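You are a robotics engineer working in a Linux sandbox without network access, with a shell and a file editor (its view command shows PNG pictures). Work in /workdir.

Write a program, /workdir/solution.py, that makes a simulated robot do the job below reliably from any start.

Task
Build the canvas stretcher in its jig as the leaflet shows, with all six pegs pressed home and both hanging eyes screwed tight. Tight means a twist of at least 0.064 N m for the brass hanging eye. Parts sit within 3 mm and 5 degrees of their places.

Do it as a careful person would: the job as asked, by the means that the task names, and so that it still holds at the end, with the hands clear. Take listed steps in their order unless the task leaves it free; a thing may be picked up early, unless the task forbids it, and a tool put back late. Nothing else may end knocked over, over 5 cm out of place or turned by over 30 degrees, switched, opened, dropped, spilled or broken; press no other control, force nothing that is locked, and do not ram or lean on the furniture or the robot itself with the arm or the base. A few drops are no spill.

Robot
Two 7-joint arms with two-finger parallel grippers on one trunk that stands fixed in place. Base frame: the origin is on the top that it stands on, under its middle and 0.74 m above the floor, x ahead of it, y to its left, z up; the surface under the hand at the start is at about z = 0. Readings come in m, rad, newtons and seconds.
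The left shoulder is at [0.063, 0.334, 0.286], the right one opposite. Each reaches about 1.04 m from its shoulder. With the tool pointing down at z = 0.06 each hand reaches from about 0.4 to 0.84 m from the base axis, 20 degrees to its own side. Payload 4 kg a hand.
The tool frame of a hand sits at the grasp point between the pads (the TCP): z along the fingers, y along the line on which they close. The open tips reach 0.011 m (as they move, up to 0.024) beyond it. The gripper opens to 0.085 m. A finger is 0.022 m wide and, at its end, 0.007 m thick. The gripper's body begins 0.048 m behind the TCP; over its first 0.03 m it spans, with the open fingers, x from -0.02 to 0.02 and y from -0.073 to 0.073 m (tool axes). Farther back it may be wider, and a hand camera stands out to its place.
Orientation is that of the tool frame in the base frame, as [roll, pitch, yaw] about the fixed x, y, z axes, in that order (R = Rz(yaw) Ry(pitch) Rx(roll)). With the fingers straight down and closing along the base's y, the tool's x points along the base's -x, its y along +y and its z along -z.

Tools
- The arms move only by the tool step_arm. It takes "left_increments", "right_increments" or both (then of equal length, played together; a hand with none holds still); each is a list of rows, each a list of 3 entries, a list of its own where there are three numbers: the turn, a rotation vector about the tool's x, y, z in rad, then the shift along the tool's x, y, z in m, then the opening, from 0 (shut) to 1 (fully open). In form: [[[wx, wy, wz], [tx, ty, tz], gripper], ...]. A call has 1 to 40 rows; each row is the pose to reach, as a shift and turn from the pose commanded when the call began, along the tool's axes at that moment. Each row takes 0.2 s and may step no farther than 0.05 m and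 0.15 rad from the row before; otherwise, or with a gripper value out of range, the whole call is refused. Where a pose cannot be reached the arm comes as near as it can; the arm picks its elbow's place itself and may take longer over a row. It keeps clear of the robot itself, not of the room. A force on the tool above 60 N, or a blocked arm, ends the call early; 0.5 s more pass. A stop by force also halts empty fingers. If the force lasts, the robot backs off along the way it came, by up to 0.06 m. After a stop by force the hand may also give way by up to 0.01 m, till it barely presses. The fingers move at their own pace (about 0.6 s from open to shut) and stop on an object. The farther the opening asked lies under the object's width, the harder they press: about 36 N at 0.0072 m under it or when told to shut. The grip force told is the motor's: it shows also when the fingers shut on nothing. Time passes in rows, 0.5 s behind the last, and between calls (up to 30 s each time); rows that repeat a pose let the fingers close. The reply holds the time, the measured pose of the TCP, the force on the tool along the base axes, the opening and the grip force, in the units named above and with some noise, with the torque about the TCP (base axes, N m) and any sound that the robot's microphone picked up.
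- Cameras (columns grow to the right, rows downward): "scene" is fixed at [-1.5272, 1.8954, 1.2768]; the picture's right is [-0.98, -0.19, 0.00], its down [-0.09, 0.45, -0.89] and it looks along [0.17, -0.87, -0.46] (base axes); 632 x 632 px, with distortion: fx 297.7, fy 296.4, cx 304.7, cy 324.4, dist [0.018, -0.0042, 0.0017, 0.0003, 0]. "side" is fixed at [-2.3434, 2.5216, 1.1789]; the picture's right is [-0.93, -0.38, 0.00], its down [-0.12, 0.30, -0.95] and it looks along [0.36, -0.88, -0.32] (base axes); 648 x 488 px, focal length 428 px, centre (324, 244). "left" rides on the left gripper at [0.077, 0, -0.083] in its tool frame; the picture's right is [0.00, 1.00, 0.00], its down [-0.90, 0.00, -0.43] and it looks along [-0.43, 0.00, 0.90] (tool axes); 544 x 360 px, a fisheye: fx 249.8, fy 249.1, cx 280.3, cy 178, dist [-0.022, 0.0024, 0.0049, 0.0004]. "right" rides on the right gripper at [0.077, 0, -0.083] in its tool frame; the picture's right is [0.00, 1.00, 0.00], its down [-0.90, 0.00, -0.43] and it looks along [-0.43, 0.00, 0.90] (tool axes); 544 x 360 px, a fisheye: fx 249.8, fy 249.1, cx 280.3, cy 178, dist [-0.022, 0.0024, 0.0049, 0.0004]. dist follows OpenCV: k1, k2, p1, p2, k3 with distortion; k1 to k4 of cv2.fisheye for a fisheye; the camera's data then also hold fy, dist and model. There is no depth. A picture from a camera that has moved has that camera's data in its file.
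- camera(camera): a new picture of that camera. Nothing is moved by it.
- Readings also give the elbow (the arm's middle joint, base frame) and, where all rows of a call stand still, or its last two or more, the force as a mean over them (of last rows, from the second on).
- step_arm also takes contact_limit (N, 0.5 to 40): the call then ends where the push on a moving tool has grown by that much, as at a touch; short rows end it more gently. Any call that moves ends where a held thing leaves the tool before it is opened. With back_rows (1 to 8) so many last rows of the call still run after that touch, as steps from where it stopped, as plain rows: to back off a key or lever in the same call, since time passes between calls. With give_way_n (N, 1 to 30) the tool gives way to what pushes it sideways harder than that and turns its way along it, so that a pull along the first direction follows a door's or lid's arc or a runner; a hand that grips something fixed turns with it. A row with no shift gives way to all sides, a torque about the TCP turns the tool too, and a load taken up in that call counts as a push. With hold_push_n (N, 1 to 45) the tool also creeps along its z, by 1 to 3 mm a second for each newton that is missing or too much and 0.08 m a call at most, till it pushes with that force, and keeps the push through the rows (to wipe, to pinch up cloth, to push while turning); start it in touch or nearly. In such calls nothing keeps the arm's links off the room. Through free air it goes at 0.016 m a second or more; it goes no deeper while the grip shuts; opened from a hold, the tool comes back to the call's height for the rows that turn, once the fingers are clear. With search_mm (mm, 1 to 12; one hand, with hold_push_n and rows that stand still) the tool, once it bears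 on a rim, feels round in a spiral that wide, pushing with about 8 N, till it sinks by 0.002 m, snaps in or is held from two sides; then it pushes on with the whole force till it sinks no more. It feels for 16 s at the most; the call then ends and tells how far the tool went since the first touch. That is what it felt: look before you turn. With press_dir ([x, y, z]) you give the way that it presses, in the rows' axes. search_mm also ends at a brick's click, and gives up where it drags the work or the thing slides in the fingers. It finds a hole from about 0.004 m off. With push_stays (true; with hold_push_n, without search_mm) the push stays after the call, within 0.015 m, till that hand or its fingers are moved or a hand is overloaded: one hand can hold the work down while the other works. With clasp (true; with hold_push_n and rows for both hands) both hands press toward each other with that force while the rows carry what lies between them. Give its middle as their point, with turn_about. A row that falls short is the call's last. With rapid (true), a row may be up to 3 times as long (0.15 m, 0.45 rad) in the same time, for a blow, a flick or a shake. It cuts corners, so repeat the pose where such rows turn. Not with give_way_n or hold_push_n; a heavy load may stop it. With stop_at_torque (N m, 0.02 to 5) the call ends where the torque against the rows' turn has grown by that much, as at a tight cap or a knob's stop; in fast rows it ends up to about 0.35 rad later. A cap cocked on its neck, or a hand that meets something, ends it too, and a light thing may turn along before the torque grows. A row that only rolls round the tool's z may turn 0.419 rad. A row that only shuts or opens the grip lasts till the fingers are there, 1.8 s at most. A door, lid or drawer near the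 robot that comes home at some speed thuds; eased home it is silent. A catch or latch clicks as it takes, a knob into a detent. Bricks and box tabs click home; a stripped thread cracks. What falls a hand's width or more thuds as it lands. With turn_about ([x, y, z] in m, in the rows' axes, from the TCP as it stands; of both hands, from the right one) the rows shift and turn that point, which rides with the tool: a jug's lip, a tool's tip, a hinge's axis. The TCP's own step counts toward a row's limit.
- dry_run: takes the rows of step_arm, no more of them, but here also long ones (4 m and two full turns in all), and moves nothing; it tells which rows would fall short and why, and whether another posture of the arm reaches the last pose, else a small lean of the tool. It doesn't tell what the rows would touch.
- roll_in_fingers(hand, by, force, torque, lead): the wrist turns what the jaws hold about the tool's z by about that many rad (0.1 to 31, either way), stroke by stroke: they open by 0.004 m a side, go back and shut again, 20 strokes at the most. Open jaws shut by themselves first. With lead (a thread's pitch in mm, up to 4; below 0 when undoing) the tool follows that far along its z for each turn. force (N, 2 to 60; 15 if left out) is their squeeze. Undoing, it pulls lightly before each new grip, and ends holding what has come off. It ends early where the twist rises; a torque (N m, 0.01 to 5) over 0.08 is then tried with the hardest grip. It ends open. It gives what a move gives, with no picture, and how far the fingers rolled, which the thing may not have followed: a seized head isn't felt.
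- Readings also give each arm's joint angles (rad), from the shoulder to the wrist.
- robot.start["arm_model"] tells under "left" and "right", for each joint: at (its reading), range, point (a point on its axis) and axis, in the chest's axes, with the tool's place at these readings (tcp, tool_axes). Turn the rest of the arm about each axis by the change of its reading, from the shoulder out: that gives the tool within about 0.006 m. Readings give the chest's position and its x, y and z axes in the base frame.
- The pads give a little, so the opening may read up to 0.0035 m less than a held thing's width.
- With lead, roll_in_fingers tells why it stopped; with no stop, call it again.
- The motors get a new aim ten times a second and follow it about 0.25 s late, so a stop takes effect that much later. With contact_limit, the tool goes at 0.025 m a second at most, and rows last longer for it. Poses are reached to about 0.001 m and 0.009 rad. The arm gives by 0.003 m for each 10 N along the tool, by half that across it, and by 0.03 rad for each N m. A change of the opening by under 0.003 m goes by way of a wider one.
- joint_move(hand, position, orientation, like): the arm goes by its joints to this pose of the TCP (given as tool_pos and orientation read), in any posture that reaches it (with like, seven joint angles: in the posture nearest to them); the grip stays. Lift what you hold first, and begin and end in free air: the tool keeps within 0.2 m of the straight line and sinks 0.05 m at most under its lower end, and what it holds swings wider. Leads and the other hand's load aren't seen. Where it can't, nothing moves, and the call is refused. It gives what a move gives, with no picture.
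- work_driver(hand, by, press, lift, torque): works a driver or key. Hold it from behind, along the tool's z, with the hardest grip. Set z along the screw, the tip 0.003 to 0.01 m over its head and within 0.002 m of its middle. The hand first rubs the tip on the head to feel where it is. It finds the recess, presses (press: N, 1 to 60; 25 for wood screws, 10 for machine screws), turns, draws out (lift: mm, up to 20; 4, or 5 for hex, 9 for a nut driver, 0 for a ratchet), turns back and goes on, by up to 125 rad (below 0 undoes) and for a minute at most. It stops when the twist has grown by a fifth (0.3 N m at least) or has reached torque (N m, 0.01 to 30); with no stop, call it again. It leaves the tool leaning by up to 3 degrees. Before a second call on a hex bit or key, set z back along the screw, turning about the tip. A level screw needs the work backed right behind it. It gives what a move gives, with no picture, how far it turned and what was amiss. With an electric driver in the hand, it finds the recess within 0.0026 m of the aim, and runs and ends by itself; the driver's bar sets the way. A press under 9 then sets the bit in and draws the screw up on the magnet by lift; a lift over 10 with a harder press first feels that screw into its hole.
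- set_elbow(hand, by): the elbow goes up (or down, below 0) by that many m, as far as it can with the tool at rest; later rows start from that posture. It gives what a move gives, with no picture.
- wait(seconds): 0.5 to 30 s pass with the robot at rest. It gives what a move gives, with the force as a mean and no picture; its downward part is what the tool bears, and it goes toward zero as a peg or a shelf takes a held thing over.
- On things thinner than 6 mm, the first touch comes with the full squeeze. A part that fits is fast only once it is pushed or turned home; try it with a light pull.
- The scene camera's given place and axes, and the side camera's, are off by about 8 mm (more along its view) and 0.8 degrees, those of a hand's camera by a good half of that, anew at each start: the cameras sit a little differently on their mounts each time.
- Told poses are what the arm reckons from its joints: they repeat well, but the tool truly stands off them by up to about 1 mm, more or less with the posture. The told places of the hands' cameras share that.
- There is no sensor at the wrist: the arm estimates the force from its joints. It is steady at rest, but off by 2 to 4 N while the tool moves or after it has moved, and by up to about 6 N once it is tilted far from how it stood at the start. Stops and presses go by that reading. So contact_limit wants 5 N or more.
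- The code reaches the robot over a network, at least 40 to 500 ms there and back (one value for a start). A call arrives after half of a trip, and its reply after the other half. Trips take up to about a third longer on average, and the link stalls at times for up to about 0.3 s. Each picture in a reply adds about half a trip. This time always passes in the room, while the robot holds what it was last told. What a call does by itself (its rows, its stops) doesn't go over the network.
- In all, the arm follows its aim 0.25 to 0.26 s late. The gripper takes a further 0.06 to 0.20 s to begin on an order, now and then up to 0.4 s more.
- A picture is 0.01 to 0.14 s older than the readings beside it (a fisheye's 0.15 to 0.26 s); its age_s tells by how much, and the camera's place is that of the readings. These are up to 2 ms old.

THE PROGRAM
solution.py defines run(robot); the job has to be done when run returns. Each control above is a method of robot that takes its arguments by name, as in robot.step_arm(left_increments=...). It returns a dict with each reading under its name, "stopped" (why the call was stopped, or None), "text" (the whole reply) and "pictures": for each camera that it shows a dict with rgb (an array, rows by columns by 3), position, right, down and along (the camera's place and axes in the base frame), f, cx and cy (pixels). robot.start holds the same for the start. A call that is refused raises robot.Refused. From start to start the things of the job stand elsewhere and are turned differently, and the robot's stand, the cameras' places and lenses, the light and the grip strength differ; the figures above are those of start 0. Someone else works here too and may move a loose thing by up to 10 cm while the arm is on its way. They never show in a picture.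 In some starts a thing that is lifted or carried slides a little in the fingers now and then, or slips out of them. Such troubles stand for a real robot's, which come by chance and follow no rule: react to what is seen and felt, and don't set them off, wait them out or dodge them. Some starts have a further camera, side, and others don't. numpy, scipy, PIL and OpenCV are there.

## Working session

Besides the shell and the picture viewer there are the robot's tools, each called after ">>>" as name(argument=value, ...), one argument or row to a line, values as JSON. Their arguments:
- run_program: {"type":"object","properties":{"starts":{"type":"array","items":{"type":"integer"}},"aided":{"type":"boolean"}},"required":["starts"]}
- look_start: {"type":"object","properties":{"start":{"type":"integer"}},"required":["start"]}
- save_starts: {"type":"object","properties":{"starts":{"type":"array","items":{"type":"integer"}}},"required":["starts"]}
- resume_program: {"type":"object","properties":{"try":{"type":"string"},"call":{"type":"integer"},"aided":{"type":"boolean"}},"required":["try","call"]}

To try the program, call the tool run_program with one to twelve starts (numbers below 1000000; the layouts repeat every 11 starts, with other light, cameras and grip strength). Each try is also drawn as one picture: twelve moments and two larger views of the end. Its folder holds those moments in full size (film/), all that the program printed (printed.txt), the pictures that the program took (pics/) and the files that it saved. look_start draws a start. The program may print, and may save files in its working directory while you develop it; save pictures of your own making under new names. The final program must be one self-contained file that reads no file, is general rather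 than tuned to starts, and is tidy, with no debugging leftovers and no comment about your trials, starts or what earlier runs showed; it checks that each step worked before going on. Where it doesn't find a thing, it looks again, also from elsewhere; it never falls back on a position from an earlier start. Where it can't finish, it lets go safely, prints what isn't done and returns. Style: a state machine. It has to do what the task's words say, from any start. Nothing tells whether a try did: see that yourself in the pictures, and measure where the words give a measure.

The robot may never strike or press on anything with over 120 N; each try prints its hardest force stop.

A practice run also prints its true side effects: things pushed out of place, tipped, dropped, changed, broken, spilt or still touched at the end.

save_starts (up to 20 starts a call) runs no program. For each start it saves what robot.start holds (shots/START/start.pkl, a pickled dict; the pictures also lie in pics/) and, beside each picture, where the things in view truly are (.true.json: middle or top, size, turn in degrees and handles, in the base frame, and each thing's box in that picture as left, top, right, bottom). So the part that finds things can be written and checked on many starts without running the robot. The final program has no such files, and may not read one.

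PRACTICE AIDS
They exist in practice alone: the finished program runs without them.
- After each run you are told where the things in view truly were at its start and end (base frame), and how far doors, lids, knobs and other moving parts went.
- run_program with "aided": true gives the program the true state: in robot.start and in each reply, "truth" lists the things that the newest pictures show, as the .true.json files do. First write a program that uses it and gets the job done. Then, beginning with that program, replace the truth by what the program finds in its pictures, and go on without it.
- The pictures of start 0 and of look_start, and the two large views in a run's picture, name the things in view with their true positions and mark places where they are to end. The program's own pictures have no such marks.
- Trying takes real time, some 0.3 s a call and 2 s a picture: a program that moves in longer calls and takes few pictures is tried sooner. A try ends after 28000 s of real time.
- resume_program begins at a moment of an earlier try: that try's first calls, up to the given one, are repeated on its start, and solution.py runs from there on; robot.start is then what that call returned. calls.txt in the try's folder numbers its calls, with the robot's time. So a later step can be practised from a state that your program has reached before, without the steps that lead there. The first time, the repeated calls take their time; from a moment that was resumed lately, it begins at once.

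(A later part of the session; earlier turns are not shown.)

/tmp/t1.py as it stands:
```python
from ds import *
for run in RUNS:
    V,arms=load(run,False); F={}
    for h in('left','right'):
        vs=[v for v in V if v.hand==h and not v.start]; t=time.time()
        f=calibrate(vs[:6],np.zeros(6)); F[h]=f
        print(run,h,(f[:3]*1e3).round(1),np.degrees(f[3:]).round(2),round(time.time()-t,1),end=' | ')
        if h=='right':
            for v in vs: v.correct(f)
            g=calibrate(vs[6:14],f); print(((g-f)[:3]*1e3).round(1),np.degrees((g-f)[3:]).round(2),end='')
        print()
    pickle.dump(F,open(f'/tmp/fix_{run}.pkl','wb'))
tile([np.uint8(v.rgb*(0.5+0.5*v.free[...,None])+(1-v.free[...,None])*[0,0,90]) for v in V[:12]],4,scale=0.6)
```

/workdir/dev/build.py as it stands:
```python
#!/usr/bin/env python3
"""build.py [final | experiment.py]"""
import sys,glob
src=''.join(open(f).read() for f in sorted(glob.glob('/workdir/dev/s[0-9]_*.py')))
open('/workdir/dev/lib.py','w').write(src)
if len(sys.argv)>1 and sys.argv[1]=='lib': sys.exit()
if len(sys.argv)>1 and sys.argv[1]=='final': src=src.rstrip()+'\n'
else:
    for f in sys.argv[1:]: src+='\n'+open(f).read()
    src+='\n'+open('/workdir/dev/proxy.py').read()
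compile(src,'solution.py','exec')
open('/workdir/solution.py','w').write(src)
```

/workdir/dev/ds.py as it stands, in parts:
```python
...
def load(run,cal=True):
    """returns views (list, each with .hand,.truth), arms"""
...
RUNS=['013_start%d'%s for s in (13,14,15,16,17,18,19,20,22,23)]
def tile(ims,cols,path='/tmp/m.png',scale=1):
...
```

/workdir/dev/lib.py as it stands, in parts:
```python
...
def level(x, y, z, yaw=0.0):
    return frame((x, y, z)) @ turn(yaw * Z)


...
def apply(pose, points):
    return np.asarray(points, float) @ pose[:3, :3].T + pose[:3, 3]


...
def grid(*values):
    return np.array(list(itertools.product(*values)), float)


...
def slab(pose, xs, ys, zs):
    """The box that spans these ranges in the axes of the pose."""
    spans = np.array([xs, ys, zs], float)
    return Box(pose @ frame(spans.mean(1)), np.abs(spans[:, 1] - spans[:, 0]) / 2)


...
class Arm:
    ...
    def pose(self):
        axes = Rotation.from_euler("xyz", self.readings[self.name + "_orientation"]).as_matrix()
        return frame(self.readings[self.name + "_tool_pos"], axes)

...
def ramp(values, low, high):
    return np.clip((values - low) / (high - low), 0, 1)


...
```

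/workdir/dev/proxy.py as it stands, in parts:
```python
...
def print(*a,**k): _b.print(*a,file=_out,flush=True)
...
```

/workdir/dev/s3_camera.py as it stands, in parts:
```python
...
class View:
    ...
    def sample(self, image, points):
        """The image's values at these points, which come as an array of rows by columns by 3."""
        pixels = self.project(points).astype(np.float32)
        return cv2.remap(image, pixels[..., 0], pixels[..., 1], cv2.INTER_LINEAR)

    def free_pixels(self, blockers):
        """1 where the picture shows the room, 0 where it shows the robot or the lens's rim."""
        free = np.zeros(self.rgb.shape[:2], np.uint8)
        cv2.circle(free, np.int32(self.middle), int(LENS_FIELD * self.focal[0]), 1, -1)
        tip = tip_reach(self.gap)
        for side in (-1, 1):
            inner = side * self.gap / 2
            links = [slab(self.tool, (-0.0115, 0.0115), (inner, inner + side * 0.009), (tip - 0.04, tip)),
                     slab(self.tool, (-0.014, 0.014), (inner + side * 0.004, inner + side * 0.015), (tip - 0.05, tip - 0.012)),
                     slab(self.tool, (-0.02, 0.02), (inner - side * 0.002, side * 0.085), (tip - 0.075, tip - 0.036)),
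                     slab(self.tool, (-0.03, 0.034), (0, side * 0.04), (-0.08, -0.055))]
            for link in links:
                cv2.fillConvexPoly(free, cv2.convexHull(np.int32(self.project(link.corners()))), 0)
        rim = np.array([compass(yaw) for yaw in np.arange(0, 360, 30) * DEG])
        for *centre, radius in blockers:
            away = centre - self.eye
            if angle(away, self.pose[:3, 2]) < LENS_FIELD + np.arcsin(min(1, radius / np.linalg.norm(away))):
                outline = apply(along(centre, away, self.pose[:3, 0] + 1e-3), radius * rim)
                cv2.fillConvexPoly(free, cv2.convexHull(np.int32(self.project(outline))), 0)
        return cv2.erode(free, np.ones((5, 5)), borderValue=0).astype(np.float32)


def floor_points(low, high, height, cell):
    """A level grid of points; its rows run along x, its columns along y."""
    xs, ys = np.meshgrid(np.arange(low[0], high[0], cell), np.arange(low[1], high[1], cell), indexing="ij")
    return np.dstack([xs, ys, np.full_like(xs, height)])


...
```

View /tmp/m.png

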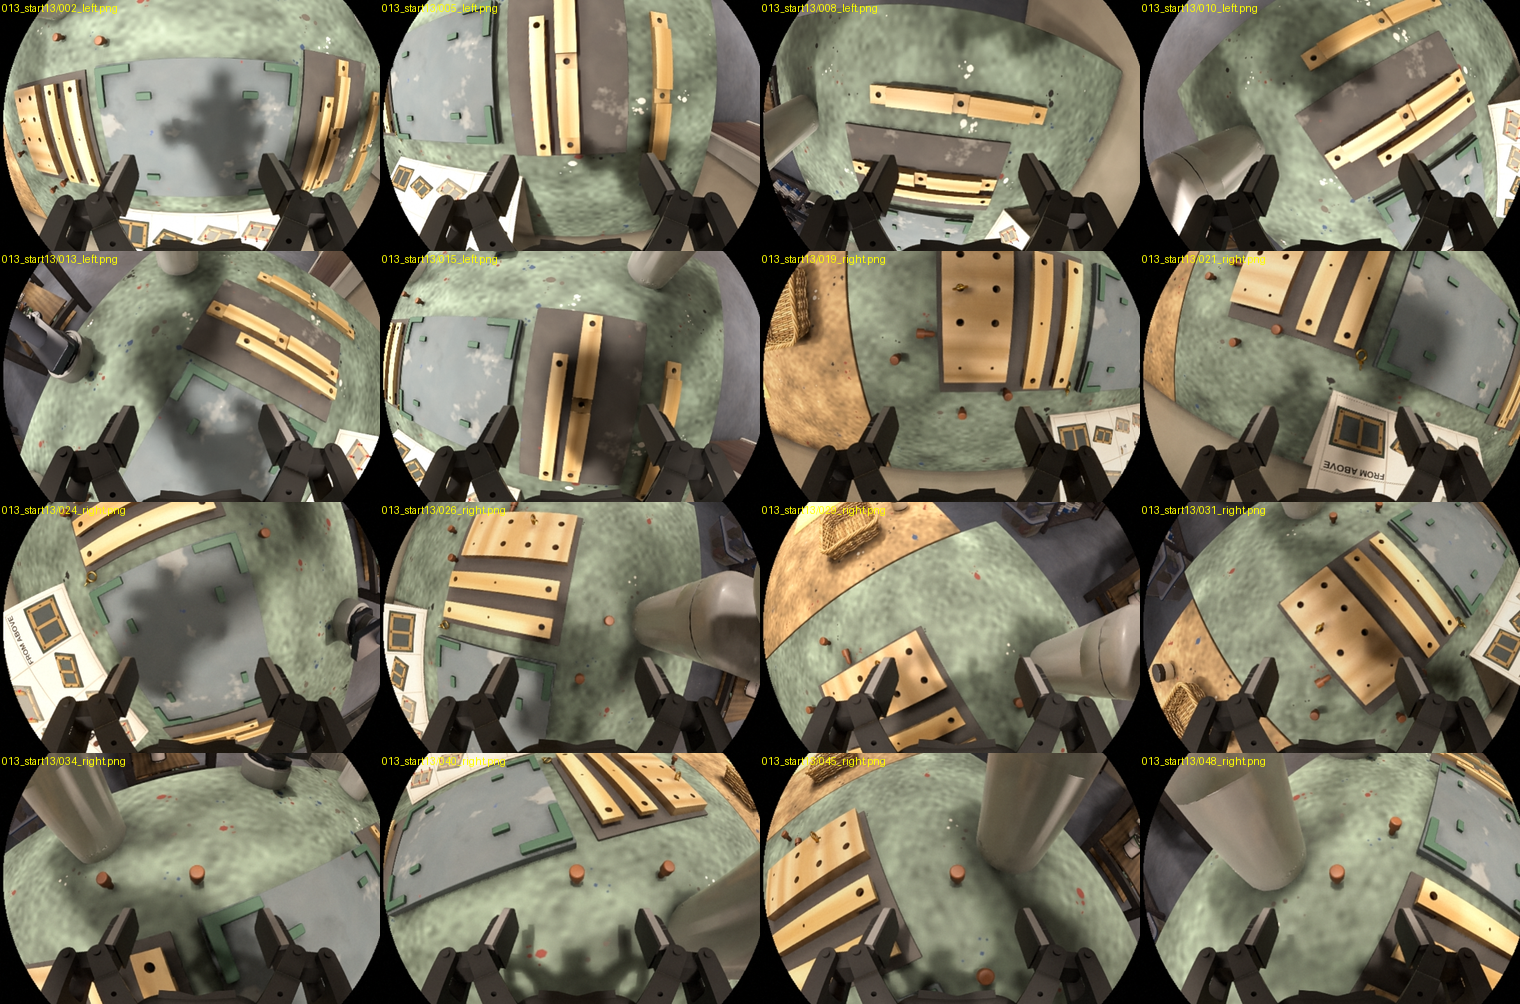

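```bash
cd /workdir; cat > dev/py <<'EOF'
#!/bin/bash
PYTHONPATH=/workdir/dev:$PYTHONPATH exec python3 "$@"
EOF
chmod +x dev/py; dev/py /tmp/t1.py
```

```text
013_start13 left [-0.8  1.6  5.1] [ 0.1  -0.18  0.56] 1.1 | 
013_start13 right [ 0.3 -0.   1.8] [-0.21 -0.26 -0.09] 1.1 | Traceback (most recent call last):
  File "/tmp/t1.py", line 10, in <module>
    g=calibrate(vs[6:14],f); print(((g-f)[:3]*1e3).round(1),np.degrees((g-f)[3:]).round(2),end='')
                                     ~^~
TypeError: unsupported operand type(s) for -: 'NoneType' and 'float'
```

```bash
cd /workdir; sed -i 's/calibrate(vs\[6:14\],f)/calibrate(vs[4:18],f)/' /tmp/t1.py; dev/py /tmp/t1.py
```

```text
013_start13 left [-0.8  1.6  5.1] [ 0.1  -0.18  0.56] 1.0 | 
013_start13 right [ 0.3 -0.   1.8] [-0.21 -0.26 -0.09] 1.1 | [-0.3 -0.3 -0.3] [-0.04  0.11 -0.05]
013_start14 left [-1.3  1.9  3.5] [-0.05  0.03  0.2 ] 1.0 | 
013_start14 right [-1.1 -3.4  2.1] [-0.07  0.05 -0.48] 0.9 | [ 0.2 -1.6 -0. ] [-0.24 -0.07  0.04]
013_start15 left [3.3 4.2 4.1] [0.12 0.52 0.66] 1.0 | 
013_start15 right [ 2.  -6.5  3.6] [ 0.22  0.13 -0.32] 1.2 | [-1.   0.5  0.5] [0.08 0.12 0.05]
013_start16 left [-2.1 -0.1 -3.7] [-0.04 -0.1   0.11] 0.9 | 
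013_start16 right [-1.5 -1.4 10.5] [-0.56 -0.25  0.19] 1.0 | [-0.1  0.1 -0.1] [0.02 0.04 0.07]
013_start17 left [-2.9 -2.3 -3.4] [-0.08 -0.37  0.32] 1.0 | 
013_start17 right [ 2.2 -1.1 -5.7] [-0.02  0.05  0.3 ] 1.0 | [-0.8 -0.1 -0.3] [-0.01  0.1   0.04]
013_start18 left [-2.9 -2.3  6.6] [-0.37  0.18 -0.08] 1.0 | 
013_start18 right [ 2.5 -1.1 -7.8] [ 0.05  0.23 -0.05] 1.1 | [-1.5  0.4  0.6] [0.11 0.2  0.08]
013_start19 left [-0.2  0.7 -0.3] [-0.29  0.4   0.01] 0.9 | 
013_start19 right [ 2.9  1.  -3.8] [-0.18  0.26  0.39] 1.2 | [ 0.  -0.1 -1. ] [-0.03  0.01  0.03]
013_start20 left [ 4.5 -1.6  9. ] [-0.19  0.26 -0.01] 0.9 | 
013_start20 right [ 2.7  1.1 11.9] [ 0.35  0.27 -0.19] 1.1 | [-0.1 -0.6 -0.1] [-0.11 -0.02  0.09]
013_start22 left [ 1.3 -3.7  3.6] [-0.19  0.17 -0.09] 0.9 | 
013_start22 right [-7.2  0.5 -8.3] [0.17 0.07 0.7 ] 1.2 | [-0.3 -0.7 -0.1] [-0.12  0.04  0.06]
013_start23 left [-0.1 -2.9 -8.9] [0.05 0.31 0.03] 1.0 | 
013_start23 right [1.9 1.6 7.1] [-0.49  0.12 -0.17] 1.5 | [-1.7 -0.   0.1] [0.03 0.3  0.18]
```

View /tmp/m.png

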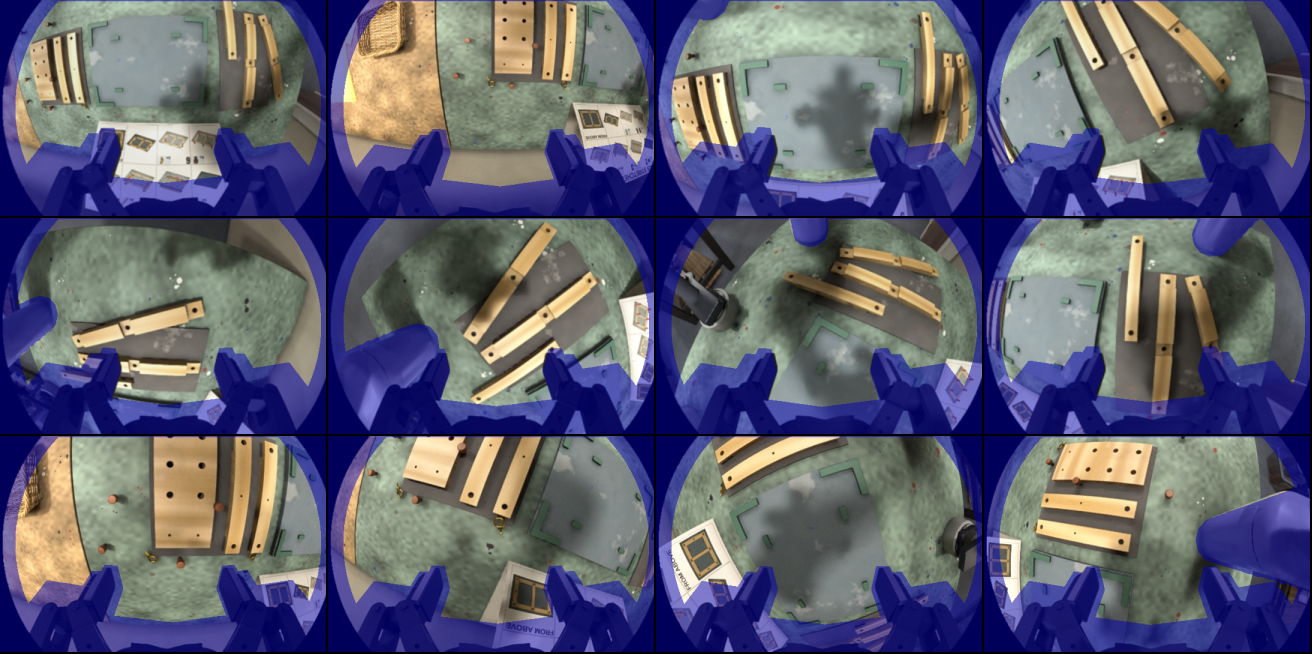

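```bash
cd /workdir; python3 - <<'EOF'
s=open('dev/s3_camera.py').read()
s=s.replace("slab(self.tool, (-0.02, 0.02), (inner - side * 0.002, side * 0.085), (tip - 0.075, tip - 0.036)),","slab(self.tool, (-0.02, 0.02), (inner - side * 0.002, side * 0.07), (tip - 0.075, tip - 0.04)),")
s=s.replace("slab(self.tool, (-0.03, 0.034), (0, side * 0.04), (-0.08, -0.055))]","slab(self.tool, (-0.03, 0.03), (0, side * 0.07), (-0.08, -0.06))]")
open('dev/s3_camera.py','w').write(s)
EOF
cat > /tmp/t2.py <<'EOF'
from ds import *
cols={'wood':(255,200,120),'peg':(255,0,0),'eye':(255,255,0),'plate':(100,160,255),'fence':(0,140,0),'board':(160,100,200),'table':(120,255,120),'leaf':(255,255,255)}
ims=[]
for run in RUNS:
    V,arms=load(run)
    W=np.zeros((360,300,3),np.uint8)+30
    vs=[v for v in V if v.hand=='right' and not v.start]
    tb=[]
    for v in vs:
        T=v.truth; S={k:[] for k in cols}
        for t in T:
            P=level(*t['centre'],np.radians(t['yaw'])); n=t['name']
            if 'short' in n: S['wood']+=list(apply(P,grid([-.07,-.04,.04,.07],[0],[.009])))
            if 'peg' in n and 'board' not in n and t['tilt']==0: S['peg']+=list(apply(P,grid([0],[0],[.005,.008,.012])))
            if 'eye' in n and 90<t['tilt']<100:
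                S['eye']+=list(apply(P,grid([-.0093,.0093],[-.008],[-.001])))
            if 'jig' in n:
                S['plate']+=list(apply(P,grid([-.1,0,.1],[-.04,.04],[.004]))); S['fence']+=list(apply(P,grid([-.16,.16],[-.1,.1],[.012])))
            if 'peg board' in n: S['board']+=list(apply(P,grid([-.066,-.003],[-.05,0,.05],[-.007])))
        S['table']=list(grid([.1,.25,.4,.6],[-.64],[0]))
        row={}
        for k,p in S.items():
            if not p: continue
            p=np.array(p)[None]; ok=v.sample(v.free,p)[0]>0.99; c=v.sample(v.tints,p)[0][ok]
            for a,b in c: cv2.circle(W,(int(110+a*150),int(310-b*150)),1,cols[k],-1)
        fl=floor_points((0,-.68),(.68,.55),0,0.01); ok=v.sample(v.free,fl)>.99; c=v.sample(v.tints,fl)[ok]; c=c[c[:,0]<np.percentile(c[:,0],40)]; tb.append(np.median(c,0))
    tb=np.array(tb); print(run,'table',np.median(tb,0).round(2),tb.std(0).round(3))
    for g in np.arange(-.5,2.1,.5): cv2.line(W,(int(110+g*150),0),(int(110+g*150),360),(70,70,70)); cv2.line(W,(0,int(310-g*150)),(300,int(310-g*150)),(70,70,70))
    ims.append(W)
tile(ims,5)
EOF
dev/py /tmp/t2.py
```

```text
Traceback (most recent call last):
  File "/tmp/t2.py", line 12, in <module>
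    P=level(*t['centre'],np.radians(t['yaw'])); n=t['name']
                                    ~^^^^^^^
KeyError: 'yaw'
```

View /tmp/m.png

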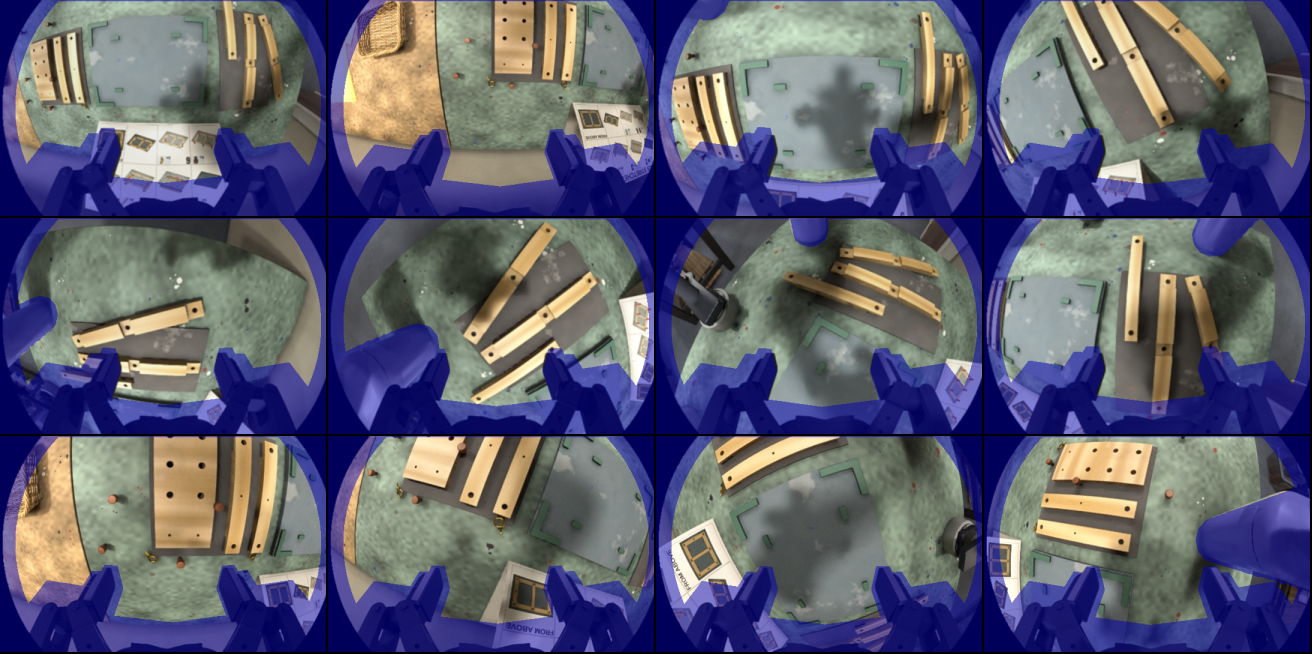

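```bash
cd /workdir; sed -i 's|^PYTHONPATH|rm -f /tmp/m.png; PYTHONPATH|' dev/py; sed -i "s/np.radians(t\['yaw'\])/np.radians(t.get('yaw',0))/" /tmp/t2.py; dev/py /tmp/t2.py
```

```text
013_start13 table [-0.04  0.18] [0.005 0.008]
013_start14 table [-0.05  0.16] [0.003 0.006]
013_start15 table [-0.07  0.18] [0.004 0.005]
013_start16 table [-0.05  0.16] [0.005 0.006]
013_start17 table [-0.12  0.14] [0.005 0.005]
013_start18 table [-0.13  0.1 ] [0.003 0.007]
013_start19 table [-0.12  0.07] [0.003 0.006]
013_start20 table [-0.08  0.14] [0.003 0.006]
013_start22 table [-0.09  0.12] [0.003 0.009]
013_start23 table [-0.09  0.15] [0.003 0.005]
```

View /tmp/m.png

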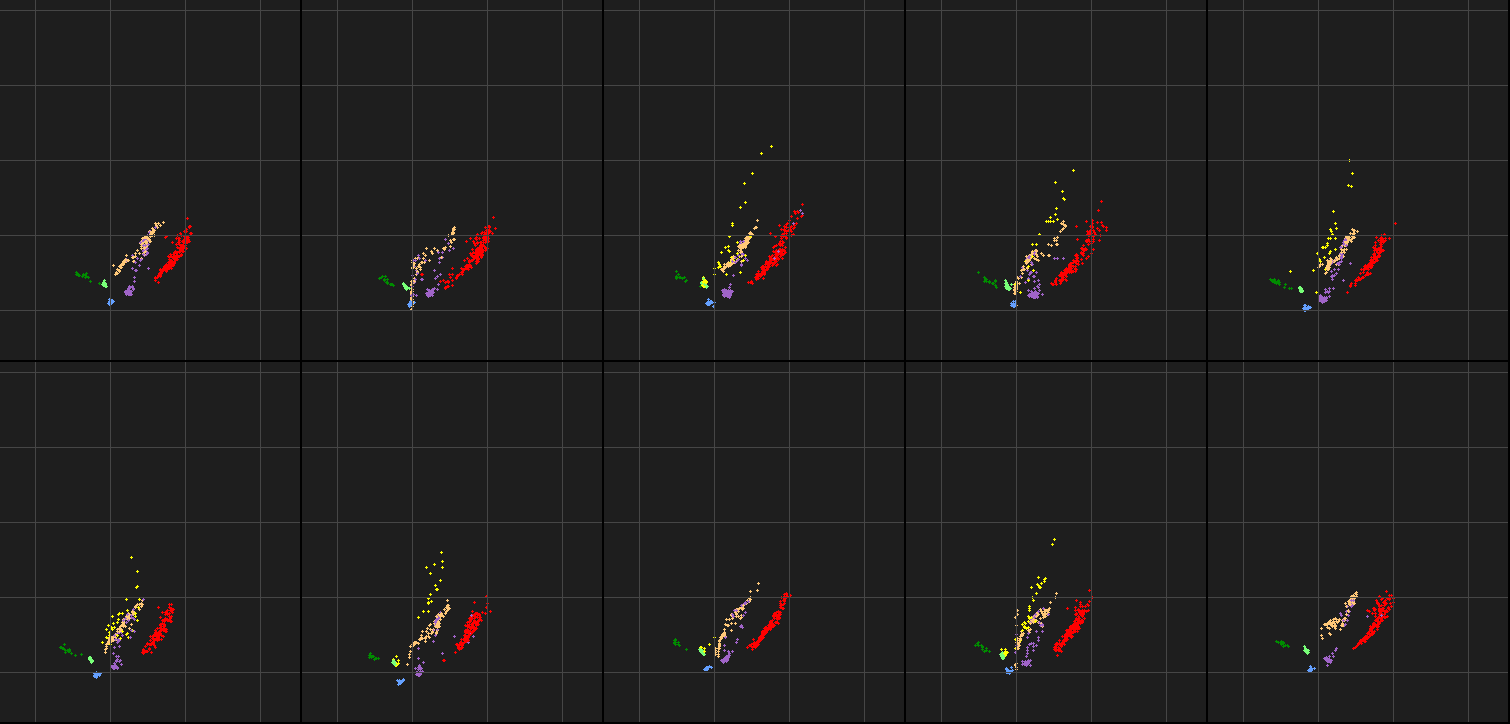

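```bash
cd /workdir; cat > /tmp/t3.py <<'EOF'
from ds import *
ims=[]
def neutral(vs):
    C=[]
    for v in vs:
        fl=floor_points((0,-.68),(.68,.55),0,0.01); ok=v.sample(v.free,fl)>.99; C.append(v.sample(v.tints,fl)[ok])
    c=np.concatenate(C); c=c[c[:,0]<np.percentile(c[:,0],40)]; return np.median(c,0)+[0.06,-0.13]
for run in RUNS:
    V,arms=load(run); vs=[v for v in V if v.hand=='right' and not v.start]; n=neutral(vs[:6]); k=0; kp=0
    for v in vs[6:]:
        c=v.eye+0.19*v.pose[:3,2]; t=min(v.truth,key=lambda t:np.linalg.norm(c-t['centre']))
        if 'eye' in t['name']:
            k+=1
            if k%2: continue
        elif t['tilt']>5 and kp<1 or (t['centre'][2]>0.018 and kp<1): kp+=1
        else: continue
        u,w=np.int32(v.middle); sl=np.s_[w-30:w+30,u-30:u+30]
        a,b=(v.tints[sl]-n).transpose(2,0,1)
        peg=ramp(np.minimum(a-0.6*b-0.11,a-0.2),-0.04,0.04); 
        brass=ramp(b-1.5*np.maximum(a,0)-0.05,0.05,0.3)
        ims.append(np.hstack([v.rgb[sl],np.uint8(255*np.dstack([peg,brass,0*peg]))]))
tile(ims,5,scale=2.5)
EOF
dev/py /tmp/t3.py
```

```text
(no output)
```

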